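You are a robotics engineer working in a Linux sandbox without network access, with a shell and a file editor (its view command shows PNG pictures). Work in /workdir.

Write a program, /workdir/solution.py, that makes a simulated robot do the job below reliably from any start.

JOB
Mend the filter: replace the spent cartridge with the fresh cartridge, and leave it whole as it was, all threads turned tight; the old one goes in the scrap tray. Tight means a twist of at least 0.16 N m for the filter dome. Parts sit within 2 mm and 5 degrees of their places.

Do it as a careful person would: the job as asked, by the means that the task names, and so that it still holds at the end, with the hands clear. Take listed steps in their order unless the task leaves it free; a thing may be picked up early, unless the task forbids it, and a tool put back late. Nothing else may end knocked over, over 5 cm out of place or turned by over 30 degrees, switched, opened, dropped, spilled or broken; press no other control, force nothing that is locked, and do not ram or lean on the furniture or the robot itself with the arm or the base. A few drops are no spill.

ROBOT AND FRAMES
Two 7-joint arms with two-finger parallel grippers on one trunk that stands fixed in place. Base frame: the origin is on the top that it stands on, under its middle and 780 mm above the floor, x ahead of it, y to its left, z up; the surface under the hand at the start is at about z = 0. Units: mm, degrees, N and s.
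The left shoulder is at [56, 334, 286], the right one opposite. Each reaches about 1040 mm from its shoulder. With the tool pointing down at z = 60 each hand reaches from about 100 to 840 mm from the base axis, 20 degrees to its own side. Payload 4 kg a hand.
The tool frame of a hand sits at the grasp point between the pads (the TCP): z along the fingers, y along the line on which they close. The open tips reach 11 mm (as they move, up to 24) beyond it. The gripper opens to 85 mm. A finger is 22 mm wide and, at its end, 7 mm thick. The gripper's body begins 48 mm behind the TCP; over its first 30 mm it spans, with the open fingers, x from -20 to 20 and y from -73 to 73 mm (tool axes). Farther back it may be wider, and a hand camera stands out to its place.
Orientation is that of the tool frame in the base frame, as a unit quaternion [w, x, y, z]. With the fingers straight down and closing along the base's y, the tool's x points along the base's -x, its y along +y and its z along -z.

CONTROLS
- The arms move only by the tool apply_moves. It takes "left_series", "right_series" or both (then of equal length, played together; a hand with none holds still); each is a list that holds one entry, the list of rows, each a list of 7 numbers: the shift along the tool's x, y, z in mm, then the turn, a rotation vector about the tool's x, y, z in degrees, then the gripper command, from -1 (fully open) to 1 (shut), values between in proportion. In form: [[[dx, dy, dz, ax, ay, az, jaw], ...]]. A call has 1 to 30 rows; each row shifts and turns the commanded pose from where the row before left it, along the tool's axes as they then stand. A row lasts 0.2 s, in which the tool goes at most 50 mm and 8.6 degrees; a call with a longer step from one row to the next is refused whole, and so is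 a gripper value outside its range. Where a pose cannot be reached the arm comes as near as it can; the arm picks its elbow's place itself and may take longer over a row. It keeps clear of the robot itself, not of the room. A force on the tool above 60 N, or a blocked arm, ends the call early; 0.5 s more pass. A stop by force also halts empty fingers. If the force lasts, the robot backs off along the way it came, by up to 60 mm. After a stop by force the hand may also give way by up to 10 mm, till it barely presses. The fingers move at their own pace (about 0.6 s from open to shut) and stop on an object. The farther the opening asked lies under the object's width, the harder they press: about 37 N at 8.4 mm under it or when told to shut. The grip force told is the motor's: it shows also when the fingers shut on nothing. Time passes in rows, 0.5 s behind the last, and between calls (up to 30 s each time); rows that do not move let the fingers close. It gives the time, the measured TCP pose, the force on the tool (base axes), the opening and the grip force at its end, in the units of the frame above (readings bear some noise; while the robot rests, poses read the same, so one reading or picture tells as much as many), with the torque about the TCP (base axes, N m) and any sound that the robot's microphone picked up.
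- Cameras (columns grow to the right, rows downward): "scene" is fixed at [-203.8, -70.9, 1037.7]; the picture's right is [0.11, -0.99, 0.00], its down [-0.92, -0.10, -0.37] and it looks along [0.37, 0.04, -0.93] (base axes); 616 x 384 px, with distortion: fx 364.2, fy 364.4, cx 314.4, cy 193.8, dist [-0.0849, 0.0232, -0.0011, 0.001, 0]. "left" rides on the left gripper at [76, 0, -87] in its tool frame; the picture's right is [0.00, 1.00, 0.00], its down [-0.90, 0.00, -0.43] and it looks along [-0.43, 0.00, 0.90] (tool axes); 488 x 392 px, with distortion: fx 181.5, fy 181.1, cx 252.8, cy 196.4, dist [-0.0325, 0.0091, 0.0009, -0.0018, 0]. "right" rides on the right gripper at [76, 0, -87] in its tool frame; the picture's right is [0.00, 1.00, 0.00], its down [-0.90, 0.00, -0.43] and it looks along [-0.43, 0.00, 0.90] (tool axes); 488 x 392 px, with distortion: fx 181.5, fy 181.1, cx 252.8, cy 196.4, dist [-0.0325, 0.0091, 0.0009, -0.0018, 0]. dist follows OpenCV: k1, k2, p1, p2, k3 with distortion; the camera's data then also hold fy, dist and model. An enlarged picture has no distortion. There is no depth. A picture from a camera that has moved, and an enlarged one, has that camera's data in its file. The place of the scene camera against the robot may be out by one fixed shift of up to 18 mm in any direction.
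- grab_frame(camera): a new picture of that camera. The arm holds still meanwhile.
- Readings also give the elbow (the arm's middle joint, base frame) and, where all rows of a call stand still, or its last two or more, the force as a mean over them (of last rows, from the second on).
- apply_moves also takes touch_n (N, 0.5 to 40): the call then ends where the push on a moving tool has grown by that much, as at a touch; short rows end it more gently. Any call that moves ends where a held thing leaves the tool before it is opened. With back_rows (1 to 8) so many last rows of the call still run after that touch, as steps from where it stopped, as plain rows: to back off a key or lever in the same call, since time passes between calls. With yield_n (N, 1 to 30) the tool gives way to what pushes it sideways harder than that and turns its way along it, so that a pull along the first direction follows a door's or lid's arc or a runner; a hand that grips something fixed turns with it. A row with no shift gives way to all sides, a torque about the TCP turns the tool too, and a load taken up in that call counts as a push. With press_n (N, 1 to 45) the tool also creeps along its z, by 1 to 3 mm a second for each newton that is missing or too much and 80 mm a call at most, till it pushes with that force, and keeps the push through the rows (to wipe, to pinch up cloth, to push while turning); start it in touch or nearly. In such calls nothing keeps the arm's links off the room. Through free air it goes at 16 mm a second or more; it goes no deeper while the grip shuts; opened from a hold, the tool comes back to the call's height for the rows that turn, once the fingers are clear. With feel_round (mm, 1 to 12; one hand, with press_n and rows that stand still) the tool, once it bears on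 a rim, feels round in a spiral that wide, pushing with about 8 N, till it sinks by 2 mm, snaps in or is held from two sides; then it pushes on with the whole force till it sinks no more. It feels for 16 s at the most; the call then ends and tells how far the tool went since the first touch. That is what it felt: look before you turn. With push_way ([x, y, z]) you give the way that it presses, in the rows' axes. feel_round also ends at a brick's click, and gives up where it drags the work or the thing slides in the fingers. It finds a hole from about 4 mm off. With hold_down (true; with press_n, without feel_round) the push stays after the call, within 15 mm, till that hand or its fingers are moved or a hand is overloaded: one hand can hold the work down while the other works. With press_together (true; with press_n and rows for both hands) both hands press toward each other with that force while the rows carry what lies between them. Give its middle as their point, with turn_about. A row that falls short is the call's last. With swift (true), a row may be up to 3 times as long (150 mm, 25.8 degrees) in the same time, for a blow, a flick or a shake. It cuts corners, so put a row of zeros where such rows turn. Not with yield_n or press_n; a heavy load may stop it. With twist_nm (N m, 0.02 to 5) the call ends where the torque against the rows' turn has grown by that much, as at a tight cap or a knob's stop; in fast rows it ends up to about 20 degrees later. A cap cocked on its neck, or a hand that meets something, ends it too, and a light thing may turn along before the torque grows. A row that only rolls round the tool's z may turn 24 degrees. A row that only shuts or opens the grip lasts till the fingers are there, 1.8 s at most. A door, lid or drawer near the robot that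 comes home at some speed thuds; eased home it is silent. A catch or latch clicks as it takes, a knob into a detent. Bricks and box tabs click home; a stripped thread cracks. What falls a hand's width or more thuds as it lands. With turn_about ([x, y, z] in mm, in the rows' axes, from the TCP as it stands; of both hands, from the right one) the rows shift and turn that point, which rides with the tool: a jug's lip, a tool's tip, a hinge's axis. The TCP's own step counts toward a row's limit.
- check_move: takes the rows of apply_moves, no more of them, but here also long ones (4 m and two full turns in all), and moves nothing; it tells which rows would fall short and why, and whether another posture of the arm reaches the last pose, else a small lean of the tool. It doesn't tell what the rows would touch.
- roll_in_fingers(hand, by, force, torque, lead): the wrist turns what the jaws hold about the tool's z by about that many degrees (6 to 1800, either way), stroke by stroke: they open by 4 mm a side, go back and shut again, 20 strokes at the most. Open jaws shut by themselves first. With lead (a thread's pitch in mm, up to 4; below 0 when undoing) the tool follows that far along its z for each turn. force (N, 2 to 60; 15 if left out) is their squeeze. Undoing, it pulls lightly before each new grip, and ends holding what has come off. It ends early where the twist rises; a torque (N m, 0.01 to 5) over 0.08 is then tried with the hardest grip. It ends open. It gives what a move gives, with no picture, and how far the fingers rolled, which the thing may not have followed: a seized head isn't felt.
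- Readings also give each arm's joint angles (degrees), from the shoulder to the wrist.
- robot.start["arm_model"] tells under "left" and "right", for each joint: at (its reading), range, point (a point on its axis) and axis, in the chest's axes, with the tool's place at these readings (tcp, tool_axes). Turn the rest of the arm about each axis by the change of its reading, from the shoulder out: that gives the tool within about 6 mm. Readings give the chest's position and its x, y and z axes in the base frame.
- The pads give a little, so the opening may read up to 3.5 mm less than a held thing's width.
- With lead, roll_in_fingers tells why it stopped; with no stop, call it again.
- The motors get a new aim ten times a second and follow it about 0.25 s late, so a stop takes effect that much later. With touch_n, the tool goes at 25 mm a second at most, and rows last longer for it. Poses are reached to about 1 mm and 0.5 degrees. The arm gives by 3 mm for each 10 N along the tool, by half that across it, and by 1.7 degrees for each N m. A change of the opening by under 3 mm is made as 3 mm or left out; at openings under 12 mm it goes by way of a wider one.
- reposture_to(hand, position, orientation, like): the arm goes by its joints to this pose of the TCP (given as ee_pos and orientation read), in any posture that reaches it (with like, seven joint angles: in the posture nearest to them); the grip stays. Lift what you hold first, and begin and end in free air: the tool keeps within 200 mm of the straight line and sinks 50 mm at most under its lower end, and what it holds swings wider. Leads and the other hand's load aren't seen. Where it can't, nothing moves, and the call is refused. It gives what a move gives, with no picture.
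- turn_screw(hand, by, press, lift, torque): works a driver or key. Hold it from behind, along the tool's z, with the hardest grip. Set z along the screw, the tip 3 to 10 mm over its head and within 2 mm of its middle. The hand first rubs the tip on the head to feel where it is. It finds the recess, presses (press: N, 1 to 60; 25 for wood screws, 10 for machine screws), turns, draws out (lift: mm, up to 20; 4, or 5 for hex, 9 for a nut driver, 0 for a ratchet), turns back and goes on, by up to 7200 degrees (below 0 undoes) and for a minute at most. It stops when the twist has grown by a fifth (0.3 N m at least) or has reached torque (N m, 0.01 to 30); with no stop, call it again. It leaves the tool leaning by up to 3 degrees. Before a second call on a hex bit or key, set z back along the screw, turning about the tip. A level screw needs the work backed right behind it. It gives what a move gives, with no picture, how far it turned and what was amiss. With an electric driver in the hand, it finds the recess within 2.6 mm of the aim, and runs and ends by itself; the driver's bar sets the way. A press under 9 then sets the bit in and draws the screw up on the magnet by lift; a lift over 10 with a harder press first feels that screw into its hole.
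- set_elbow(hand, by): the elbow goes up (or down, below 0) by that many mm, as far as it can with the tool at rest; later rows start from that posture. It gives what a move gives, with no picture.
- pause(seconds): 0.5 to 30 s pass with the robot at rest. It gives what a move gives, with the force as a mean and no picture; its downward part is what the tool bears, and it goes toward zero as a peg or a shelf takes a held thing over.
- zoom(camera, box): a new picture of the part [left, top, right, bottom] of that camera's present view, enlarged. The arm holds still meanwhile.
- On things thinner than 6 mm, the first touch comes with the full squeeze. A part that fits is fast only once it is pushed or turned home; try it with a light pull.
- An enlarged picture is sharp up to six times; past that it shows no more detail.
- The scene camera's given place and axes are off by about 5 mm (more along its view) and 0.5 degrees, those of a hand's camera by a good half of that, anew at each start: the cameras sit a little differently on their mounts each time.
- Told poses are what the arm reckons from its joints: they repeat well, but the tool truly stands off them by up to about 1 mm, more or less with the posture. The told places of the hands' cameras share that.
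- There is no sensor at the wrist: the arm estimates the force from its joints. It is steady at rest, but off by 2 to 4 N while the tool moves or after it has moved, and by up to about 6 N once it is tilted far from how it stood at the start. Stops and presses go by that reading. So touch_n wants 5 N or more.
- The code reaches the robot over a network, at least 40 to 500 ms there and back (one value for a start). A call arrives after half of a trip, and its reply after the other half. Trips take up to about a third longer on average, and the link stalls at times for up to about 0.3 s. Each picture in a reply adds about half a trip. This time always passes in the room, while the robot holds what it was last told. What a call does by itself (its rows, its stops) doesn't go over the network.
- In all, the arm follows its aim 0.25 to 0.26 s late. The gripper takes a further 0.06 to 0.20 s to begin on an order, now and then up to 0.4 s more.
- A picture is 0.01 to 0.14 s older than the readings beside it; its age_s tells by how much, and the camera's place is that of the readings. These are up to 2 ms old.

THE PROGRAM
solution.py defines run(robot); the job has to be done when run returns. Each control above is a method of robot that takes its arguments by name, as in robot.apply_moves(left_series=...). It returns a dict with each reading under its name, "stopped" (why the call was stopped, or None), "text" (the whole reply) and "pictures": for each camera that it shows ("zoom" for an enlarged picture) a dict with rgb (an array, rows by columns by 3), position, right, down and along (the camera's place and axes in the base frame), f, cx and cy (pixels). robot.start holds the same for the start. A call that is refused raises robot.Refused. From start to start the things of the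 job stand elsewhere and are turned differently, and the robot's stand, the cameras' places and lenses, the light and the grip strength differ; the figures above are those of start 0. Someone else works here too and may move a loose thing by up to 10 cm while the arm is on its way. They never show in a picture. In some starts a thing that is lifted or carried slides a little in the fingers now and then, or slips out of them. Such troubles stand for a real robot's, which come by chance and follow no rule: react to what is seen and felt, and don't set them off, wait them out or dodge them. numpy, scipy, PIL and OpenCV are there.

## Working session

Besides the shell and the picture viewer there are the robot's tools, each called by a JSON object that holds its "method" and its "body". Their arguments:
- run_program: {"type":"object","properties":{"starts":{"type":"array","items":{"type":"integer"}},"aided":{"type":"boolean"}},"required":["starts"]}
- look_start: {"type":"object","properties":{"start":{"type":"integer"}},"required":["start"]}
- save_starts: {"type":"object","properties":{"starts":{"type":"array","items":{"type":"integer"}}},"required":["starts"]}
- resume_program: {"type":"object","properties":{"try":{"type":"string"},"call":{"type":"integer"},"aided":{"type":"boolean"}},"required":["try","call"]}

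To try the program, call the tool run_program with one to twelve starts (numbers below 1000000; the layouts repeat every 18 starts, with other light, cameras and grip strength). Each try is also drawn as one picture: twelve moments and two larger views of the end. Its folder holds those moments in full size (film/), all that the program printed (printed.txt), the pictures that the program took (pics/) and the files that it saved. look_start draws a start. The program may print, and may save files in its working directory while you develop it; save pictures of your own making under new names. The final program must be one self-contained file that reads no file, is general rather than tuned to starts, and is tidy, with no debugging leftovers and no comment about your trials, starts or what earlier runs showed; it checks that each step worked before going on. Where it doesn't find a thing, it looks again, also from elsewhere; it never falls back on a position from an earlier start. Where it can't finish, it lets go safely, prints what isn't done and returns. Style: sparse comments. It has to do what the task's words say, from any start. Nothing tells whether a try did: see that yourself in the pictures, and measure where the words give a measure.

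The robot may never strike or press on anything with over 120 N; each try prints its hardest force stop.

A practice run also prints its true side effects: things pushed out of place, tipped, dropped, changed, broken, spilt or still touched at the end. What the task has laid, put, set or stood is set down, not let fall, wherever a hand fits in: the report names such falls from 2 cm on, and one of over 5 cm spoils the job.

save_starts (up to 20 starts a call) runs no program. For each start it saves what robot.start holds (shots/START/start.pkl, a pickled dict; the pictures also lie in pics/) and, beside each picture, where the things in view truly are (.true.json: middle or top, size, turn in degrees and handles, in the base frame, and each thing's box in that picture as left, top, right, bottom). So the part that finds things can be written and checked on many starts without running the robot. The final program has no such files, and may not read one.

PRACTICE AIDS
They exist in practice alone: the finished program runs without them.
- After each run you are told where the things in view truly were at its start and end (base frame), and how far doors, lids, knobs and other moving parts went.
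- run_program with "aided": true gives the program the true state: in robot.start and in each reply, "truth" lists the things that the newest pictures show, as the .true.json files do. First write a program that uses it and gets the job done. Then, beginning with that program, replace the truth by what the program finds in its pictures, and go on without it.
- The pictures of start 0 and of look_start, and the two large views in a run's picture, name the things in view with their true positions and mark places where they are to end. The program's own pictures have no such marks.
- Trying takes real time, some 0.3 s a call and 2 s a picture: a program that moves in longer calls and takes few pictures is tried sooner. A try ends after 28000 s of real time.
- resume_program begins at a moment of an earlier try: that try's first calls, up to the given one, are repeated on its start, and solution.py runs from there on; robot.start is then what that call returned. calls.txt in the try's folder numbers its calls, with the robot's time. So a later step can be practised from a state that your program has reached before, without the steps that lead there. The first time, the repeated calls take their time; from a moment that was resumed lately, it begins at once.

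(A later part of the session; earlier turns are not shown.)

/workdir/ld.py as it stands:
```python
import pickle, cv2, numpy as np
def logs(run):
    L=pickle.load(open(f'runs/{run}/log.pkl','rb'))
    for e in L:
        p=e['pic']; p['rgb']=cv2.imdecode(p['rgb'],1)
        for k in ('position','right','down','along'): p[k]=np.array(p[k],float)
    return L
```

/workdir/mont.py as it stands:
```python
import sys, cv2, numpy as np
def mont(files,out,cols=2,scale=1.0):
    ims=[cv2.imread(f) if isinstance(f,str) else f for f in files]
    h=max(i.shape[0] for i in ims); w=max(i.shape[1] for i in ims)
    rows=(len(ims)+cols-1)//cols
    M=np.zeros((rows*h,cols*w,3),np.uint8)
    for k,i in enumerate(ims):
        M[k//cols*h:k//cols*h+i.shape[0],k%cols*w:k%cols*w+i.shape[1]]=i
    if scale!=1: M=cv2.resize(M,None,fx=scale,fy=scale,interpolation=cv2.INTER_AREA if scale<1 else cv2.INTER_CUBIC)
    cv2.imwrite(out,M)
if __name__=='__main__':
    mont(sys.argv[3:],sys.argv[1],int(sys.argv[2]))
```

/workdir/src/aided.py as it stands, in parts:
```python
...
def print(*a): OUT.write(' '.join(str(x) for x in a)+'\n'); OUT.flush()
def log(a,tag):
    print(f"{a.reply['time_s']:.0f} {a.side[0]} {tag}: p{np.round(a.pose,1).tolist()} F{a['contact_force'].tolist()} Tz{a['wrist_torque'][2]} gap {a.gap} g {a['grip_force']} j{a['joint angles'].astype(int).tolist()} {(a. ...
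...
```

{"method": "run_program", "body": {"starts": [18,19,23,25,27,28,29,30,31,32,34,35], "aided": true}}

```text
start 18: the program crashed; ended at 220 s after 118 calls; force stops 0; side effects: none; picture: runs/016_start18/film.png
truly, at the start (base frame, mm): fresh cartridge middle [44.0, -76.0, 31.0], turned -62.0 degrees; filter dome middle [117.0, -5.0, 79.0], turned -90.0 degrees; filter scrap top [87.0, 200.0, 4.0], turned -90.0 degrees; measuring jug middle [560.0, 220.0, 73.0], turned 78.0 degrees; filter leaflet middle [357.0, -245.0, 115.0], turned -90.0 degrees; rinsing bowl middle [320.0, 220.0, 40.0], turned -90.0 degrees; funnel middle [555.0, 10.0, 63.0], turned -65.0 degrees; kitchen scale middle [335.0, 15.0, 9.0], turned -86.0 degrees; cleaner plug middle [648.0, -350.0, 150.0], turned -90.0 degrees; kitchen scale tare button middle [253.0, -46.0, 19.0], slid to -0.0 (shut 0.0, open 2.0); cleaner cord middle [616.0, -377.0, 36.0]; cleaner lid middle [498.0, -500.0, 124.0], turned to -0.0 degrees (shut 0.0, open 95.0)
truly, at the end (base frame, mm): fresh cartridge middle [44.0, -76.0, 31.0], turned -62.0 degrees; brass screen middle [195.0, -19.0, 12.0], turned -90.0 degrees; filter dome middle [190.0, 70.0, 59.0], turned -19.0 degrees; spent cartridge middle [88.0, 201.0, 35.0], turned -90.0 degrees; filter scrap top [87.0, 200.0, 4.0], turned -90.0 degrees; scrap tray middle [87.0, 200.0, 14.0], turned -90.0 degrees; filter base middle [117.0, 6.0, 19.0], turned -90.0 degrees; rinsing bowl middle [320.0, 220.0, 40.0], turned -90.0 degrees; kitchen scale tare button middle [253.0, -46.0, 19.0], slid to -0.0 (shut 0.0, open 2.0); kitchen scale middle [335.0, 15.0, 9.0], turned -86.0 degrees; cartridge stand middle [97.0,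 -175.0, 9.0], turned -90.0 degrees; measuring jug middle [560.0, 220.0, 73.0], turned 78.0 degrees
truly, parts that move: kitchen scale tare button slides from 0 (shut) to 2 (open) mm: -0 at the start, -0 to -0 on the way, -0 at the end; cleaner lid turns from 0 (shut) to 95 (open) degrees: -0 at the start, -0 to -0 on the way, -0 at the end
Traceback (most recent call last):
  File "solution.py", line 185, in run
    try: job(robot)
         ~~~^^^^^^^
  File "solution.py", line 226, in job
    r.go(pose_at([87,200],130,-180),20); up(r,75); held(r,'spent cartridge','spent held',-25,42); touch(r,52); r.grip(52); up(r,180)
                                                                                                                           ~~^^^^^^^
  File "solution.py", line 172, in up
    def up(a,z,step=25): a.go(pose_at(a.aim,z,a.aim[5],a.aim[3:5]),step)
                         ~~~~^^^^^^^^^^^^^^^^^^^^^^^^^^^^^^^^^^^^^^^^^^^
  File "solution.py", line 123, in go
    raise Trouble(f'the {self.side} arm fell short of its goal'+self.reply['text'][-400:])
<run_path>.Trouble: the right arm fell short of its goalright_joint angles: [67.3, 41.7, -35.6, 79.4, 24.8, 66.7, -105.8]
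right_elbow: [173.1, -76.9, 603.0]
right hand out of reach, approached as far as the arm can: row 6 (row 6: the arm would meet the other arm; short by 9.0 mm and 0.0 degrees)
right joints allow a turn about the tool's z of: [0.0, 0.0]
chest position: [-0.1, -0.0, 285.8]
chest axes: [[1.0, 0.0, 0.0], [0.0, 1.0, 0.0], [0.0, 0.0, 1.0]]

During handling of the above exception, another exception occurred:

Traceback (most recent call last):
  File "solution.py", line 190, in run
    if a.aim[0]<400: a.aim=a.pose; a.grip(85); up(a,260); shot(a,'end')
                                               ~~^^^^^^^
  File "solution.py", line 172, in up
    def up(a,z,step=25): a.go(pose_at(a.aim,z,a.aim[5],a.aim[3:5]),step)
                         ~~~~^^^^^^^^^^^^^^^^^^^^^^^^^^^^^^^^^^^^^^^^^^^
  File "solution.py", line 123, in go
    raise Trouble(f'the {self.side} arm fell short of its goal'+self.reply['text'][-400:])
<run_path>.Trouble: the right arm fell short of its goalight_joint angles: [67.3, 41.6, -35.5, 79.4, 24.8, 66.8, -105.8]
right_elbow: [173.0, -77.1, 603.0]
right hand out of reach, approached as far as the arm can: row 1 (row 1: the arm would meet the other arm; short by 10.0 mm and 0.0 degrees)
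right joints allow a turn about the tool's z of: [0.0, 0.0]
chest position: [-0.1, -0.0, 285.8]
chest axes: [[1.0, 0.0, 0.0], [0.0, 1.0, 0.0], [0.0, 0.0, 1.0]]

start 19: the program ran to its end; ended at 502 s after 305 calls; force stops 0; side effects: none; picture: runs/016_start19/film.png
truly, at the start (base frame, mm): fresh cartridge middle [192.0, -173.0, 31.0], turned 30.0 degrees; filter dome middle [117.0, -5.0, 79.0], turned -90.0 degrees; filter scrap top [87.0, 200.0, 4.0], turned -90.0 degrees; filter leaflet middle [357.0, -245.0, 115.0], turned -90.0 degrees; measuring jug middle [560.0, 220.0, 73.0], turned 78.0 degrees; rinsing bowl middle [320.0, 220.0, 40.0], turned -90.0 degrees; cleaner plug middle [648.0, -350.0, 150.0], turned -90.0 degrees; funnel middle [555.0, 10.0, 63.0], turned -65.0 degrees; kitchen scale middle [335.0, 15.0, 9.0], turned -86.0 degrees; kitchen scale tare button middle [253.0, -46.0, 19.0], slid to -0.0 (shut 0.0, open 2.0); cleaner cord middle [616.0, -377.0, 36.0]; cleaner lid middle [498.0, -500.0, 124.0], turned to -0.0 degrees (shut 0.0, open 95.0); tarry glass downstem middle [238.0, -404.0, 8.0], turned -97.0 degrees; ultrasonic cleaner middle [490.0, -500.0, 61.0], turned -90.0 degrees; cartridge stand middle [97.0, -175.0, 9.0], turned -90.0 degrees; wide tarry glass bowl middle [300.0, -490.0, 27.0], turned -90.0 degrees
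truly, at the end (base frame, mm): fresh cartridge middle [116.0, -5.0, 53.0], turned 26.0 degrees; brass screen middle [117.0, -5.0, 89.0], turned -93.0 degrees; filter dome middle [116.0, -4.0, 80.0], turned 134.0 degrees; spent cartridge middle [87.0, 200.0, 35.0], turned -90.0 degrees; filter scrap top [87.0, 200.0, 4.0], turned -90.0 degrees; filter base middle [116.0, 7.0, 19.0], turned -93.0 degrees; kitchen scale tare button middle [253.0, -46.0, 19.0], slid to -0.0 (shut 0.0, open 2.0); cartridge stand middle [97.0, -175.0, 9.0], turned -90.0 degrees; scrap tray middle [87.0, 200.0, 14.0], turned -90.0 degrees; kitchen scale middle [335.0, 15.0, 9.0], turned -86.0 degrees; rinsing bowl middle [320.0, 220.0, 40.0], turned -90.0 degrees; filter leaflet middle [357.0, -245.0, 115.0], turned -90.0 degrees; measuring jug middle [560.0, 220.0, 73.0], turned 78.0 degrees
truly, parts that move: kitchen scale tare button slides from 0 (shut) to 2 (open) mm: -0 at the start, -0 to -0 on the way, -0 at the end; cleaner lid turns from 0 (shut) to 95 (open) degrees: -0 at the start, -0 to -0 on the way, -0 at the end

start 23: the program ran to its end; ended at 479 s after 309 calls; force stops 0; side effects: none; picture: runs/016_start23/film.png
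truly, at the start (base frame, mm): fresh cartridge middle [176.0, -174.0, 31.0], turned -57.0 degrees; filter dome middle [117.0, -5.0, 79.0], turned -90.0 degrees; filter scrap top [87.0, 200.0, 4.0], turned -90.0 degrees; cleaner plug middle [648.0, -350.0, 150.0], turned -90.0 degrees; measuring jug middle [560.0, 220.0, 73.0], turned 78.0 degrees; filter leaflet middle [357.0, -245.0, 115.0], turned -90.0 degrees; rinsing bowl middle [320.0, 220.0, 40.0], turned -90.0 degrees; cleaner lid middle [498.0, -500.0, 124.0], turned to -0.0 degrees (shut 0.0, open 95.0); cleaner cord middle [616.0, -377.0, 36.0]; funnel middle [555.0, 10.0, 63.0], turned -65.0 degrees; kitchen scale middle [335.0, 15.0, 9.0], turned -86.0 degrees; ultrasonic cleaner middle [490.0, -500.0, 61.0], turned -90.0 degrees; cleaner power button middle [402.0, -525.0, 59.0], slid to -0.0 (shut 0.0, open 2.0); kitchen scale tare button middle [253.0, -46.0, 19.0], slid to -0.0 (shut 0.0, open 2.0); tarry glass downstem middle [238.0, -404.0, 8.0], turned -97.0 degrees; wide tarry glass bowl middle [300.0, -490.0, 27.0], turned -90.0 degrees
truly, at the end (base frame, mm): fresh cartridge middle [117.0, -5.0, 53.0], turned -60.0 degrees; brass screen middle [116.0, -5.0, 89.0], turned -93.0 degrees; filter dome middle [117.0, -4.0, 80.0], turned 131.0 degrees; spent cartridge middle [88.0, 200.0, 35.0], turned -90.0 degrees; filter scrap top [87.0, 200.0, 4.0], turned -90.0 degrees; filter base middle [118.0, 7.0, 19.0], turned -93.0 degrees; kitchen scale tare button middle [253.0, -46.0, 19.0], slid to -0.0 (shut 0.0, open 2.0); cartridge stand middle [97.0, -175.0, 9.0], turned -90.0 degrees; scrap tray middle [87.0, 200.0, 14.0], turned -90.0 degrees; kitchen scale middle [335.0, 15.0, 9.0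], turned -86.0 degrees; rinsing bowl middle [320.0, 220.0, 40.0], turned -90.0 degrees; filter leaflet middle [357.0, -245.0, 115.0], turned -90.0 degrees; measuring jug middle [560.0, 220.0, 73.0], turned 78.0 degrees
truly, parts that move: cleaner lid turns from 0 (shut) to 95 (open) degrees: -0 at the start, -0 to -0 on the way, -0 at the end; cleaner power button slides from 0 (shut) to 2 (open) mm: -0 at the start, -0 to -0 on the way, -0 at the end; kitchen scale tare button slides from 0 (shut) to 2 (open) mm: -0 at the start, -0 to -0 on the way, -0 at the end

start 25: the program ran to its end; ended at 418 s after 265 calls; force stops 0; side effects: none; picture: runs/016_start25/film.png
truly, at the start (base frame, mm): fresh cartridge middle [168.0, -108.0, 31.0], turned 67.0 degrees; filter dome middle [117.0, -5.0, 79.0], turned -90.0 degrees; filter scrap top [87.0, 200.0, 4.0], turned -90.0 degrees; filter leaflet middle [357.0, -245.0, 115.0], turned -90.0 degrees; measuring jug middle [560.0, 220.0, 73.0], turned 78.0 degrees; rinsing bowl middle [320.0, 220.0, 40.0], turned -90.0 degrees; cleaner plug middle [648.0, -350.0, 150.0], turned -90.0 degrees; funnel middle [555.0, 10.0, 63.0], turned -65.0 degrees; kitchen scale tare button middle [253.0, -46.0, 19.0], slid to -0.0 (shut 0.0, open 2.0); kitchen scale middle [335.0, 15.0, 9.0], turned -86.0 degrees; cleaner cord middle [616.0, -377.0, 36.0]; cleaner lid middle [498.0, -500.0, 124.0], turned to -0.0 degrees (shut 0.0, open 95.0); tarry glass downstem middle [238.0, -404.0, 8.0], turned -97.0 degrees; ultrasonic cleaner middle [490.0, -500.0, 61.0], turned -90.0 degrees; cartridge stand middle [97.0, -175.0, 9.0], turned -90.0 degrees; wide tarry glass bowl middle [300.0, -490.0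, 27.0], turned -90.0 degrees
truly, at the end (base frame, mm): fresh cartridge middle [117.0, -5.0, 53.0], turned 68.0 degrees; filter dome middle [117.0, -5.0, 80.0], turned 137.0 degrees; spent cartridge middle [87.0, 201.0, 35.0], turned -98.0 degrees; filter scrap top [87.0, 200.0, 4.0], turned -90.0 degrees; filter base middle [117.0, 6.0, 19.0], turned -89.0 degrees; kitchen scale tare button middle [253.0, -46.0, 19.0], slid to -0.0 (shut 0.0, open 2.0); cartridge stand middle [97.0, -175.0, 9.0], turned -90.0 degrees; scrap tray middle [87.0, 200.0, 14.0], turned -90.0 degrees; kitchen scale middle [335.0, 15.0, 9.0], turned -86.0 degrees; rinsing bowl middle [320.0, 220.0, 40.0], turned -90.0 degrees; filter leaflet middle [357.0, -245.0, 115.0], turned -90.0 degrees; measuring jug middle [560.0, 220.0, 73.0], turned 78.0 degrees
truly, parts that move: kitchen scale tare button slides from 0 (shut) to 2 (open) mm: -0 at the start, -0 to -0 on the way, -0 at the end; cleaner lid turns from 0 (shut) to 95 (open) degrees: -0 at the start, -0 to -0 on the way, -0 at the end

start 27: the program ran to its end; ended at 527 s after 311 calls; force stops 0; side effects: none; picture: runs/016_start27/film.png
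truly, at the start (base frame, mm): fresh cartridge middle [28.0, -241.0, 31.0], turned -103.0 degrees; filter dome middle [117.0, -5.0, 79.0], turned -90.0 degrees; filter scrap top [87.0, 200.0, 4.0], turned -90.0 degrees; filter leaflet middle [357.0, -245.0, 115.0], turned -90.0 degrees; kitchen scale middle [335.0, 15.0, 9.0], turned -86.0 degrees; rinsing bowl middle [320.0, 220.0, 40.0], turned -90.0 degrees; cleaner plug middle [648.0, -350.0, 150.0], turned -90.0 degrees; measuring jug middle [560.0, 220.0, 73.0], turned 78.0 degrees; funnel middle [555.0, 10.0, 63.0], turned -65.0 degrees; kitchen scale tare button middle [253.0, -46.0, 19.0], slid to -0.0 (shut 0.0, open 2.0); cleaner lid middle [498.0, -500.0, 124.0], turned to -0.0 degrees (shut 0.0, open 95.0); cleaner cord middle [616.0, -377.0, 36.0]; filter base middle [117.0, 6.0, 19.0], turned -90.0 degrees; cleaner power button middle [402.0, -525.0, 59.0], slid to -0.0 (shut 0.0, open 2.0); tarry glass downstem middle [238.0, -404.0, 8.0], turned -97.0 degrees; ultrasonic cleaner middle [490.0, -500.0, 61.0], turned -90.0 degrees
truly, at the end (base frame, mm): fresh cartridge middle [117.0, -5.0, 53.0], turned 148.0 degrees; filter dome middle [117.0, -5.0, 80.0], turned 137.0 degrees; spent cartridge middle [86.0, 200.0, 35.0], turned -90.0 degrees; filter scrap top [87.0, 200.0, 4.0], turned -90.0 degrees; filter base middle [117.0, 6.0, 19.0], turned -90.0 degrees; kitchen scale tare button middle [253.0, -46.0, 19.0], slid to -0.0 (shut 0.0, open 2.0); cartridge stand middle [97.0, -175.0, 9.0], turned -90.0 degrees; scrap tray middle [87.0, 200.0, 14.0], turned -90.0 degrees; kitchen scale middle [335.0, 15.0, 9.0], turned -86.0 degrees; rinsing bowl middle [320.0, 220.0, 40.0], turned -90.0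 degrees; filter leaflet middle [357.0, -245.0, 115.0], turned -90.0 degrees; measuring jug middle [560.0, 220.0, 73.0], turned 78.0 degrees
truly, parts that move: kitchen scale tare button slides from 0 (shut) to 2 (open) mm: -0 at the start, -0 to -0 on the way, -0 at the end; cleaner lid turns from 0 (shut) to 95 (open) degrees: -0 at the start, -0 to -0 on the way, -0 at the end; cleaner power button slides from 0 (shut) to 2 (open) mm: -0 at the start, -0 to -0 on the way, -0 at the end; glass cleaner bottle trigger turns from 0 (shut) to 20 (open) degrees: -0 at the start, -0 to -0 on the way, -0 at the end

start 28: the program ran to its end; ended at 481 s after 303 calls; force stops 0; side effects: none; picture: runs/016_start28/film.png
truly, at the start (base frame, mm): fresh cartridge middle [5.0, -205.0, 31.0], turned 99.0 degrees; filter dome middle [117.0, -5.0, 79.0], turned -90.0 degrees; filter scrap top [87.0, 200.0, 4.0], turned -90.0 degrees; cleaner plug middle [648.0, -350.0, 150.0], turned -90.0 degrees; measuring jug middle [560.0, 220.0, 73.0], turned 78.0 degrees; filter leaflet middle [357.0, -245.0, 115.0], turned -90.0 degrees; rinsing bowl middle [320.0, 220.0, 40.0], turned -90.0 degrees; cleaner lid middle [498.0, -500.0, 124.0], turned to -0.0 degrees (shut 0.0, open 95.0); funnel middle [555.0, 10.0, 63.0], turned -65.0 degrees; kitchen scale middle [335.0, 15.0, 9.0], turned -86.0 degrees; cleaner cord middle [616.0, -377.0, 36.0]; ultrasonic cleaner middle [490.0, -500.0, 61.0], turned -90.0 degrees; kitchen scale tare button middle [253.0, -46.0, 19.0], slid to -0.0 (shut 0.0, open 2.0); wide tarry glass bowl middle [300.0, -490.0, 27.0], turned -90.0 degrees; tarry glass downstem middle [238.0, -404.0, 8.0], turned -97.0 degrees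; sooty glass bowl middle [270.0, -550.0, 27.0], turned -90.0 degrees
truly, at the end (base frame, mm): fresh cartridge middle [117.0, -5.0, 53.0], turned -14.0 degrees; filter dome middle [118.0, -5.0, 80.0], turned 134.0 degrees; spent cartridge middle [88.0, 200.0, 35.0], turned -90.0 degrees; filter scrap top [87.0, 200.0, 4.0], turned -90.0 degrees; filter base middle [117.0, 6.0, 19.0], turned -89.0 degrees; kitchen scale tare button middle [253.0, -46.0, 19.0], slid to -0.0 (shut 0.0, open 2.0); cartridge stand middle [97.0, -175.0, 9.0], turned -90.0 degrees; scrap tray middle [87.0, 200.0, 14.0], turned -90.0 degrees; kitchen scale middle [335.0, 15.0, 9.0], turned -86.0 degrees; rinsing bowl middle [320.0, 220.0, 40.0], turned -90.0 degrees; filter leaflet middle [357.0, -245.0, 115.0], turned -90.0 degrees; measuring jug middle [560.0, 220.0, 73.0], turned 78.0 degrees
truly, parts that move: cleaner lid turns from 0 (shut) to 95 (open) degrees: -0 at the start, -0 to -0 on the way, -0 at the end; kitchen scale tare button slides from 0 (shut) to 2 (open) mm: -0 at the start, -0 to -0 on the way, -0 at the end; top desk drawer unit drawer slides from 0 (shut) to 405 (open) mm: 0 at the start, 0 to 0 on the way, 0 at the end; glass cleaner bottle trigger turns from 0 (shut) to 20 (open) degrees: -0 at the start, -0 to -0 on the way, -0 at the end

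start 29: the program ran to its end; ended at 469 s after 300 calls; force stops 0; side effects: none; picture: runs/016_start29/film.png
truly, at the start (base frame, mm): fresh cartridge middle [23.0, -240.0, 31.0], turned -98.0 degrees; filter dome middle [117.0, -5.0, 79.0], turned -90.0 degrees; filter scrap top [87.0, 200.0, 4.0], turned -90.0 degrees; measuring jug middle [560.0, 220.0, 73.0], turned 78.0 degrees; cleaner plug middle [648.0, -350.0, 150.0], turned -90.0 degrees; funnel middle [555.0, 10.0, 63.0], turned -65.0 degrees; filter leaflet middle [357.0, -245.0, 115.0], turned -90.0 degrees; rinsing bowl middle [320.0, 220.0, 40.0], turned -90.0 degrees; kitchen scale middle [335.0, 15.0, 9.0], turned -86.0 degrees; cleaner lid middle [498.0, -500.0, 124.0], turned to -0.0 degrees (shut 0.0, open 95.0); cleaner cord middle [616.0, -377.0, 36.0]; kitchen scale tare button middle [253.0, -46.0, 19.0], slid to -0.0 (shut 0.0, open 2.0); ultrasonic cleaner middle [490.0, -500.0, 61.0], turned -90.0 degrees; cleaner power button middle [402.0, -525.0, 59.0], slid to -0.0 (shut 0.0, open 2.0); wide tarry glass bowl middle [300.0, -490.0, 27.0], turned -90.0 degrees; tarry glass downstem middle [238.0, -404.0, 8.0], turned -97.0 degrees
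truly, at the end (base frame, mm): fresh cartridge middle [117.0, -4.0, 53.0], turned 153.0 degrees; filter dome middle [117.0, -5.0, 80.0], turned 138.0 degrees; spent cartridge middle [88.0, 200.0, 35.0], turned -84.0 degrees; filter scrap top [87.0, 200.0, 4.0], turned -90.0 degrees; filter base middle [117.0, 6.0, 19.0], turned -88.0 degrees; kitchen scale tare button middle [253.0, -46.0, 19.0], slid to -0.0 (shut 0.0, open 2.0); cartridge stand middle [97.0, -175.0, 9.0], turned -90.0 degrees; scrap tray middle [87.0, 200.0, 14.0], turned -90.0 degrees; kitchen scale middle [335.0, 15.0, 9.0], turned -86.0 degrees; rinsing bowl middle [320.0, 220.0, 40.0], turned -90.0 degrees; filter leaflet middle [357.0, -245.0, 115.0], turned -90.0 degrees; measuring jug middle [560.0, 220.0, 73.0], turned 78.0 degrees
truly, parts that move: cleaner lid turns from 0 (shut) to 95 (open) degrees: -0 at the start, -0 to -0 on the way, -0 at the end; kitchen scale tare button slides from 0 (shut) to 2 (open) mm: -0 at the start, -0 to -0 on the way, -0 at the end; cleaner power button slides from 0 (shut) to 2 (open) mm: -0 at the start, -0 to -0 on the way, -0 at the end

start 30: the program ran to its end; ended at 550 s after 311 calls; force stops 0; side effects: none; picture: runs/016_start30/film.png
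truly, at the start (base frame, mm): fresh cartridge middle [177.0, -117.0, 31.0], turned 130.0 degrees; filter dome middle [117.0, -5.0, 79.0], turned -90.0 degrees; filter scrap top [87.0, 200.0, 4.0], turned -90.0 degrees; filter leaflet middle [357.0, -245.0, 115.0], turned -90.0 degrees; measuring jug middle [560.0, 220.0, 73.0], turned 78.0 degrees; rinsing bowl middle [320.0, 220.0, 40.0], turned -90.0 degrees; cleaner plug middle [648.0, -350.0, 150.0], turned -90.0 degrees; funnel middle [555.0, 10.0, 63.0], turned -65.0 degrees; kitchen scale middle [335.0, 15.0, 9.0], turned -86.0 degrees; kitchen scale tare button middle [253.0, -46.0, 19.0], slid to -0.0 (shut 0.0, open 2.0); cleaner lid middle [498.0, -500.0, 124.0], turned to -0.0 degrees (shut 0.0, open 95.0); cleaner cord middle [616.0, -377.0, 36.0]
truly, at the end (base frame, mm): fresh cartridge middle [117.0, -6.0, 53.0], turned 130.0 degrees; brass screen middle [117.0, -6.0, 89.0], turned -91.0 degrees; filter dome middle [117.0, -5.0, 80.0], turned -170.0 degrees; spent cartridge middle [86.0, 200.0, 35.0], turned -84.0 degrees; filter scrap top [87.0, 200.0, 4.0], turned -90.0 degrees; filter base middle [117.0, 6.0, 19.0], turned -90.0 degrees; kitchen scale tare button middle [253.0, -46.0, 19.0], slid to -0.0 (shut 0.0, open 2.0); cartridge stand middle [97.0, -175.0, 9.0], turned -90.0 degrees; scrap tray middle [87.0, 200.0, 14.0], turned -90.0 degrees; kitchen scale middle [335.0, 15.0, 9.0], turned -86.0 degrees; rinsing bowl middle [320.0, 220.0, 40.0], turned -90.0 degrees; filter leaflet middle [357.0, -245.0, 115.0], turned -90.0 degrees; measuring jug middle [560.0, 220.0, 73.0], turned 78.0 degrees
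truly, parts that move: kitchen scale tare button slides from 0 (shut) to 2 (open) mm: -0 at the start, -0 to -0 on the way, -0 at the end; cleaner lid turns from 0 (shut) to 95 (open) degrees: -0 at the start, -0 to -0 on the way, -0 at the end

start 31: the program ran to its end; ended at 498 s after 290 calls; force stops 0; side effects: none; picture: runs/016_start31/film.png
truly, at the start (base frame, mm): fresh cartridge middle [172.0, -173.0, 31.0], turned -135.0 degrees; filter dome middle [117.0, -5.0, 79.0], turned -90.0 degrees; filter scrap top [87.0, 200.0, 4.0], turned -90.0 degrees; measuring jug middle [560.0, 220.0, 73.0], turned 78.0 degrees; filter leaflet middle [357.0, -245.0, 115.0], turned -90.0 degrees; rinsing bowl middle [320.0, 220.0, 40.0], turned -90.0 degrees; cleaner plug middle [648.0, -350.0, 150.0], turned -90.0 degrees; funnel middle [555.0, 10.0, 63.0], turned -65.0 degrees; kitchen scale middle [335.0, 15.0, 9.0], turned -86.0 degrees; kitchen scale tare button middle [253.0, -46.0, 19.0], slid to -0.0 (shut 0.0, open 2.0); cleaner lid middle [498.0, -500.0, 124.0], turned to -0.0 degrees (shut 0.0, open 95.0); cleaner cord middle [616.0, -377.0, 36.0]; tarry glass downstem middle [238.0, -404.0, 8.0], turned -97.0 degrees; ultrasonic cleaner middle [490.0, -500.0, 61.0], turned -90.0 degrees; cartridge stand middle [97.0, -175.0, 9.0], turned -90.0 degrees
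truly, at the end (base frame, mm): fresh cartridge middle [117.0, -5.0, 53.0], turned -134.0 degrees; brass screen middle [117.0, -5.0, 89.0], turned -89.0 degrees; filter dome middle [117.0, -5.0, 80.0], turned 137.0 degrees; spent cartridge middle [87.0, 200.0, 35.0], turned -83.0 degrees; filter scrap top [87.0, 200.0, 4.0], turned -90.0 degrees; filter base middle [117.0, 6.0, 19.0], turned -89.0 degrees; kitchen scale tare button middle [253.0, -46.0, 19.0], slid to -0.0 (shut 0.0, open 2.0); cartridge stand middle [97.0, -175.0, 9.0], turned -90.0 degrees; scrap tray middle [87.0, 200.0, 14.0], turned -90.0 degrees; kitchen scale middle [335.0, 15.0, 9.0], turned -86.0 degrees; rinsing bowl middle [320.0, 220.0, 40.0], turned -90.0 degrees; filter leaflet middle [357.0, -245.0, 115.0], turned -90.0 degrees; measuring jug middle [560.0, 220.0, 73.0], turned 78.0 degrees
truly, parts that move: kitchen scale tare button slides from 0 (shut) to 2 (open) mm: -0 at the start, -0 to -0 on the way, -0 at the end; cleaner lid turns from 0 (shut) to 95 (open) degrees: -0 at the start, -0 to -0 on the way, -0 at the end; glass cleaner bottle trigger turns from 0 (shut) to 20 (open) degrees: -0 at the start, -0 to -0 on the way, -0 at the end

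start 32: the program ran to its end; ended at 338 s after 211 calls; force stops 0; side effects: none; picture: runs/016_start32/film.png
truly, at the start (base frame, mm): fresh cartridge middle [197.0, -129.0, 31.0], turned -110.0 degrees; filter dome middle [117.0, -5.0, 79.0], turned -90.0 degrees; filter scrap top [87.0, 200.0, 4.0], turned -90.0 degrees; measuring jug middle [560.0, 220.0, 73.0], turned 78.0 degrees; filter leaflet middle [357.0, -245.0, 115.0], turned -90.0 degrees; rinsing bowl middle [320.0, 220.0, 40.0], turned -90.0 degrees; cleaner plug middle [648.0, -350.0, 150.0], turned -90.0 degrees; kitchen scale middle [335.0, 15.0, 9.0], turned -86.0 degrees; funnel middle [555.0, 10.0, 63.0], turned -65.0 degrees; kitchen scale tare button middle [253.0, -46.0, 19.0], slid to -0.0 (shut 0.0, open 2.0); cleaner lid middle [498.0, -500.0, 124.0], turned to -0.0 degrees (shut 0.0, open 95.0); cleaner cord middle [616.0, -377.0, 36.0]; scrap tray middle [87.0, 200.0, 14.0], turned -90.0 degrees; tarry glass downstem middle [238.0, -404.0, 8.0], turned -97.0 degrees; ultrasonic cleaner middle [490.0, -500.0, 61.0], turned -90.0 degrees
truly, at the end (base frame, mm): fresh cartridge middle [116.0, -5.0, 53.0], turned -110.0 degrees; brass screen middle [199.0, -45.0, 13.0], turned 93.0 degrees; filter dome middle [189.0, 70.0, 59.0], turned -19.0 degrees; spent cartridge middle [88.0, 200.0, 35.0], turned -81.0 degrees; filter scrap top [87.0, 200.0, 4.0], turned -90.0 degrees; kitchen scale tare button middle [253.0, -46.0, 19.0], slid to -0.0 (shut 0.0, open 2.0); filter base middle [117.0, 6.0, 19.0], turned -90.0 degrees; kitchen scale middle [335.0, 15.0, 9.0], turned -86.0 degrees; cartridge stand middle [97.0, -175.0, 9.0], turned -90.0 degrees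; filter leaflet middle [357.0, -245.0, 115.0], turned -90.0 degrees; scrap tray middle [87.0, 200.0, 14.0], turned -90.0 degrees; rinsing bowl middle [320.0, 220.0, 40.0], turned -90.0 degrees; funnel middle [555.0, 10.0, 63.0], turned -65.0 degrees; measuring jug middle [560.0, 220.0, 73.0], turned 78.0 degrees
truly, parts that move: kitchen scale tare button slides from 0 (shut) to 2 (open) mm: -0 at the start, -0 to -0 on the way, -0 at the end; cleaner lid turns from 0 (shut) to 95 (open) degrees: -0 at the start, -0 to -0 on the way, -0 at the end; top desk drawer unit drawer slides from 0 (shut) to 405 (open) mm: 0 at the start, 0 to 0 on the way, 0 at the end; glass cleaner bottle trigger turns from 0 (shut) to 20 (open) degrees: -0 at the start, -0 to -0 on the way, -0 at the end

start 34: the program ran to its end; ended at 448 s after 284 calls; force stops 0; side effects: none; picture: runs/016_start34/film.png
truly, at the start (base frame, mm): fresh cartridge middle [167.0, -115.0, 31.0], turned -43.0 degrees; filter dome middle [117.0, -5.0, 79.0], turned -90.0 degrees; filter scrap top [87.0, 200.0, 4.0], turned -90.0 degrees; measuring jug middle [560.0, 220.0, 73.0], turned 78.0 degrees; rinsing bowl middle [320.0, 220.0, 40.0], turned -90.0 degrees; funnel middle [555.0, 10.0, 63.0], turned -65.0 degrees; filter leaflet middle [357.0, -245.0, 115.0], turned -90.0 degrees; kitchen scale middle [335.0, 15.0, 9.0], turned -86.0 degrees; kitchen scale tare button middle [253.0, -46.0, 19.0], slid to -0.0 (shut 0.0, open 2.0); filter base middle [117.0, 6.0, 19.0], turned -90.0 degrees; cartridge stand middle [97.0, -175.0, 9.0], turned -90.0 degrees
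truly, at the end (base frame, mm): fresh cartridge middle [117.0, -5.0, 53.0], turned -43.0 degrees; brass screen middle [117.0, -5.0, 89.0], turned -89.0 degrees; filter dome middle [117.0, -5.0, 84.0], turned -112.0 degrees; spent cartridge middle [86.0, 201.0, 35.0], turned -90.0 degrees; filter scrap top [87.0, 200.0, 4.0], turned -90.0 degrees; filter base middle [117.0, 6.0, 19.0], turned -90.0 degrees; kitchen scale tare button middle [253.0, -46.0, 19.0], slid to -0.0 (shut 0.0, open 2.0); cartridge stand middle [97.0, -175.0, 9.0], turned -90.0 degrees; scrap tray middle [87.0, 200.0, 14.0], turned -90.0 degrees; kitchen scale middle [335.0, 15.0, 9.0], turned -86.0 degrees; rinsing bowl middle [320.0, 220.0, 40.0], turned -90.0 degrees; filter leaflet middle [357.0, -245.0, 115.0], turned -90.0 degrees; measuring jug middle [560.0, 220.0, 73.0], turned 78.0 degrees
truly, parts that move: kitchen scale tare button slides from 0 (shut) to 2 (open) mm: -0 at the start, -0 to -0 on the way, -0 at the end; top desk drawer unit drawer slides from 0 (shut) to 405 (open) mm: 0 at the start, 0 to 0 on the way, 0 at the end; cleaner lid turns from 0 (shut) to 95 (open) degrees: -0 at the start, -0 to -0 on the way, -0 at the end; glass cleaner bottle trigger turns from 0 (shut) to 20 (open) degrees: -0 at the start, -0 to -0 on the way, -0 at the end

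start 35: the program ran to its end; ended at 482 s after 280 calls; force stops 0; side effects: none; picture: runs/016_start35/film.png
truly, at the start (base frame, mm): fresh cartridge middle [187.0, -33.0, 31.0], turned -179.0 degrees; filter dome middle [117.0, -5.0, 79.0], turned -90.0 degrees; filter scrap top [87.0, 200.0, 4.0], turned -90.0 degrees; kitchen scale middle [335.0, 15.0, 9.0], turned -86.0 degrees; kitchen scale tare button middle [253.0, -46.0, 19.0], slid to -0.0 (shut 0.0, open 2.0); filter leaflet middle [357.0, -245.0, 115.0], turned -90.0 degrees; funnel middle [555.0, 10.0, 63.0], turned -65.0 degrees; measuring jug middle [560.0, 220.0, 73.0], turned 78.0 degrees; rinsing bowl middle [320.0, 220.0, 40.0], turned -90.0 degrees; filter base middle [117.0, 6.0, 19.0], turned -90.0 degrees; cartridge stand middle [97.0, -175.0, 9.0], turned -90.0 degrees
truly, at the end (base frame, mm): fresh cartridge middle [117.0, -5.0, 53.0], turned -180.0 degrees; filter dome middle [117.0, -5.0, 80.0], turned 133.0 degrees; spent cartridge middle [87.0, 201.0, 35.0], turned -90.0 degrees; filter scrap top [87.0, 200.0, 4.0], turned -90.0 degrees; filter base middle [117.0, 6.0, 19.0], turned -91.0 degrees; kitchen scale tare button middle [253.0, -46.0, 19.0], slid to -0.0 (shut 0.0, open 2.0); cartridge stand middle [97.0, -175.0, 9.0], turned -90.0 degrees; scrap tray middle [87.0, 200.0, 14.0], turned -90.0 degrees; kitchen scale middle [335.0, 15.0, 9.0], turned -86.0 degrees; rinsing bowl middle [320.0, 220.0, 40.0], turned -90.0 degrees; filter leaflet middle [357.0, -245.0, 115.0], turned -90.0 degrees; measuring jug middle [560.0, 220.0, 73.0], turned 78.0 degrees
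truly, parts that move: kitchen scale tare button slides from 0 (shut) to 2 (open) mm: -0 at the start, -0 to -0 on the way, -0 at the end
```

```bash
cd /workdir && python3 - <<'E'
import re,glob
for s in (19,23,25,27,28,29,30,31,32,34,35):
    t=open(f'runs/016_start{s}/log.txt').read()
    g=re.search(r'pressed.* g ([\d.]+)',t).group(1)
    print('==',s,'grip',g)
    print('  held',[ (m[0][:2],)+tuple(round(float(x)) for x in m[1].split())+(int(m[2]),) for m in re.findall(r'    (\w+) held [a-z ]+\[(.*?)\] (\d+)',t) if abs(float(m[1].split()[0]))>1.4 or abs(float(m[1].split()[1]))>1.4 or float(m[1].split()[2])<-27.6 or int(m[2])>1])
    print('  turned',[(float(a),float(b),'S' if c else '') for a,b,c in re.findall(r'turned: p\[.*?([-\d.]+)\] F.*?Tz([-\d.]+).*\] (stopped)?',t)])
    print('  tight',[(float(a),float(b)) for a,b in re.findall(r'tight: p\[.*?([-\d.]+)\] F.*?Tz([-\d.]+)',t)])
    m=re.search(r'breakaway (.*)\n(.*)',t)
    if m: print('  break',[b for a,b in eval(m.group(1))],m.group(2))
    for l in t.split('\n'):
        if re.match('MOVED|TROUBLE',l): print('  ',l[:400])
E
```

```text
== 19 grip 44.4
  held []
  turned [(-249.6, 0.08, ''), (-249.8, 0.04, ''), (-249.6, 0.11, ''), (-249.5, 0.21, ''), (-71.7, -0.21, 'S')]
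  tight [(-72.6, 0.31), (-74.2, 0.46)]
  break [-0.18, -0.19, -0.25, -0.17, -0.11, -0.15, -0.2, -0.16, -0.09, -0.1, -0.06, -0.02, 0.04, 0.08] -93.0
== 23 grip 25.6
  held []
  turned [(-249.8, 0.02, ''), (-250.0, 0.08, ''), (-250.0, -0.05, ''), (-249.6, 0.29, ''), (-74.0, -0.19, 'S')]
  tight [(-74.9, 0.26), (-76.7, 0.47)]
  break [-0.24, -0.26, -0.24, -0.2, -0.21, -0.13, -0.09, -0.11, -0.02, 0.0, 0.06, -0.03, 0.04, -0.04] -93.0
== 25 grip 35.5
  held []
  turned [(-249.6, 0.12, ''), (-249.7, 0.02, ''), (-249.8, 0.12, ''), (-240.2, -0.1, 'S')]
  tight [(-241.6, 0.13), (-243.5, 0.24), (-245.5, 0.29), (-247.6, 0.26), (-249.3, 0.23)]
  break [-0.27, -0.24, -0.28, -0.23, -0.18, -0.05, -0.03, -0.03, -0.06, 0.0, -0.05, -0.14, -0.06, 0.0] -89.0
== 27 grip 25.2
  held []
  turned [(-249.6, -0.04, ''), (-249.6, -0.04, ''), (-249.9, -0.05, ''), (-238.8, -0.22, 'S')]
  tight [(-239.9, 0.2), (-242.3, 0.26), (-244.0, 0.3), (-245.8, 0.3), (-248.0, 0.31)]
  break [-0.39, -0.38, -0.3, -0.29, -0.31, -0.27, -0.24, -0.22, -0.16, -0.14, -0.15, -0.1, -0.08, -0.1] -90.0
== 28 grip 33.5
  held []
  turned [(-249.9, 0.04, ''), (-249.8, 0.06, ''), (-249.9, 0.04, ''), (-243.2, -0.08, 'S')]
  tight [(-244.4, 0.16), (-246.3, 0.22), (-248.2, 0.25), (-250.2, 0.24), (-252.2, 0.27)]
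  break [-0.41, -0.24, -0.33, -0.23, -0.19, -0.2, -0.09, -0.08, 0.0, -0.03, -0.07, -0.04, -0.04, 0.02] -89.0
== 29 grip 32.0
  held []
  turned [(-250.0, 0.08, ''), (-249.9, 0.11, ''), (-249.8, 0.12, ''), (-240.0, -0.19, 'S')]
  tight [(-241.4, 0.25), (-243.1, 0.23), (-245.3, 0.33), (-247.2, 0.32), (-249.1, 0.35)]
  break [-0.31, -0.2, -0.28, -0.15, -0.19, -0.17, -0.26, -0.14, -0.08, -0.07, -0.02, 0.07, -0.03, 0.04] -88.0
== 30 grip 33.6
  held [('do', 0, 0, -28, 0)]
  turned [(-249.9, 0.0, ''), (-249.9, -0.11, ''), (-250.0, 0.19, ''), (-187.7, 0.02, 'S')]
  tight [(-189.4, -0.01), (-191.6, -0.11), (-193.7, -0.2), (-195.5, -0.17), (-197.4, -0.19)]
  break [-0.09, -0.12, -0.04, 0.03, 0.12, 0.06, 0.1, -0.01, -0.03, 0.01, 0.0, -0.04, -0.07, -0.07] -90.0
== 31 grip 22.4
  held []
  turned [(-250.0, 0.17, ''), (-249.9, 0.11, ''), (-249.9, 0.22, ''), (-248.1, 0.06, 'S')]
  tight [(-249.6, 0.46)]
  break [-0.23, -0.24, -0.26, -0.17, -0.16, -0.01, -0.04, 0.02, 0.0, 0.06, 0.01, 0.11, 0.07, 0.03] -89.0
== 32 grip 30.9
  held []
  turned []
  tight []
   TROUBLE Slipped('stopped in row 1 (right hand): the held thing left the tool; the commanded pose is now the measured one')
== 34 grip 39.1
  held []
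  turned [(-250.2, -0.03, ''), (-128.3, 0.07, 'S')]
  tight [(-130.2, 0.14), (-132.1, 0.2), (-134.4, 0.2), (-136.5, 0.15), (-138.2, 0.13)]
  break [0.08, -0.02, -0.15, -0.19, -0.22, -0.17, -0.1, -0.11, -0.07, 0.06, 0.03, 0.04, 0.01, 0.1] -90.0
== 35 grip 42.8
  held []
  turned [(-250.0, -0.09, ''), (-250.0, 0.01, ''), (-250.2, -0.07, ''), (-249.4, 0.2, ''), (-71.4, -0.07, 'S')]
  tight [(-72.4, 0.29), (-74.2, 0.45)]
  break [-0.27, -0.26, -0.29, -0.3, -0.15, -0.12, -0.17, -0.12, -0.12, -0.03, -0.02, -0.14, -0.12, -0.13] -91.0
```

```bash
cd /workdir && tail -n 42 runs/016_start32/log.txt | cut -c1-250 | grep -v "^left\|^chest" ; tail -n 16 runs/016_start32/calls.txt | cut -c1-200; python3 -c "
from ld import *
from mont import mont
L=logs('016_start32')
print([(e['tag'],e['side'],e['truth'].get('brass screen')) for e in L[-6:]])
mont([e['pic']['rgb'][:,:,::-1] for e in L[-6:]],'m1.png',3,1)
"
```

```text
right_ee_pos: [192.5, -18.3, 135.1]
right_orientation: [0.001, 1.0, -0.001, 0.0]
right_contact_force: [0.3, -0.3, 1.2]
right_wrist_torque: [0.16, 0.01, -0.12]
right_finger_gap: 0.0
right_grip_force: 24.7
right_joint angles: [48.8, 20.7, -22.8, 120.3, 12.0, 41.2, -79.5]
right_elbow: [161.0, -224.1, 679.9]
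right joints allow a turn about the tool's z of: [160.0, -320.0]
heard: thud
stopped in row 1 (right hand): the held thing left the tool; the commanded pose is now the measured one
300 l end: p[449.1, 470.1, 399.6, 0.2, 0.3, 180.3] F[0.2, -1.1, 0.2] Tz-0.11 gap 52.4 g 0.1 j[-16, 13, 5, 73, -1, 92, 20]  
time_s: 300.2
right_ee_pos: [451.1, -469.5, 400.1]
right_orientation: [0.0, 1.0, 0.003, -0.001]
right_contact_force: [-0.7, 0.5, 1.5]
right_wrist_torque: [-0.06, -0.02, -0.1]
right_finger_gap: 52.0
right_grip_force: 0.0
right_joint angles: [0.6, 14.5, 28.3, 73.9, -6.8, 93.4, 27.0]
right_elbow: [167.9, -335.1, 693.2]
[('fresh cartridge', [116.0, -5.0, 53.0], 0), ('spent cartridge', [88.0, 200.0, 35.0], 0), ('brass screen', [199.0, -45.0, 13.0], 127), ('filter dome', [189.0, 70.0, 59.0], 0)]
196 321.6 s pause
197 322.4 s apply_moves
198 323.7 s pause
199 324.6 s apply_moves
200 325.7 s pause
201 326.9 s apply_moves
202 329.2 s apply_moves
203 329.8 s apply_moves
204 331.0 s pause
205 331.2 s grab_frame
206 332.5 s pause
207 332.7 s grab_frame
208 334.3 s apply_moves
209 336.2 s apply_moves
210 337.4 s pause
211 337.6 s grab_frame
[('fresh seated', 'right', {'name': 'brass screen', 'centre': [195.0, -20.0, 12.0], 'size': [36.0, 36.0, 24.0], 'yaw': -90.0, 'tilt': 0, 'foot_top_z': [0.0, 24.0]}), ('search', 'right', {'name': 'brass screen', 'centre': [195.0, -20.0, 12.0], 'size': [36.0, 36.0, 24.0], 'yaw': -90.0, 'tilt': 0, 'foot_top_z': [0.0, 24.0]}), ('screen parked', 'right', {'name': 'brass screen', 'centre': [195.0, -20.0, 12.0], 'size': [36.0, 36.0, 24.0], 'yaw': -90.0, 'tilt': 0, 'foot_top_z': [0.0, 24.0]}), ('end', 'right', {'name': 'brass screen', 'centre': [199.0, -45.0, 13.0], 'size': [36.0, 36.0, 24.0], 'yaw': 93.0, 'tilt': 127, 'foot_top_z': [-10.0, 35.0]}), ('end',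 'left', {'name': 'brass screen', 'centre': [199.0, -45.0, 13.0], 'size': [36.0, 36.0, 24.0], 'yaw': 93.0, 'tilt': 127, 'foot_top_z': [-10.0, 35.0]}), ('end', 'right', {'name': 'brass screen', 'centre': [199.0, -45.0, 13.0], 'size': [36.0, 36.0, 24.0], 'yaw': 93.0, 'tilt': 127, 'foot_top_z': [-10.0, 35.0]})]
```

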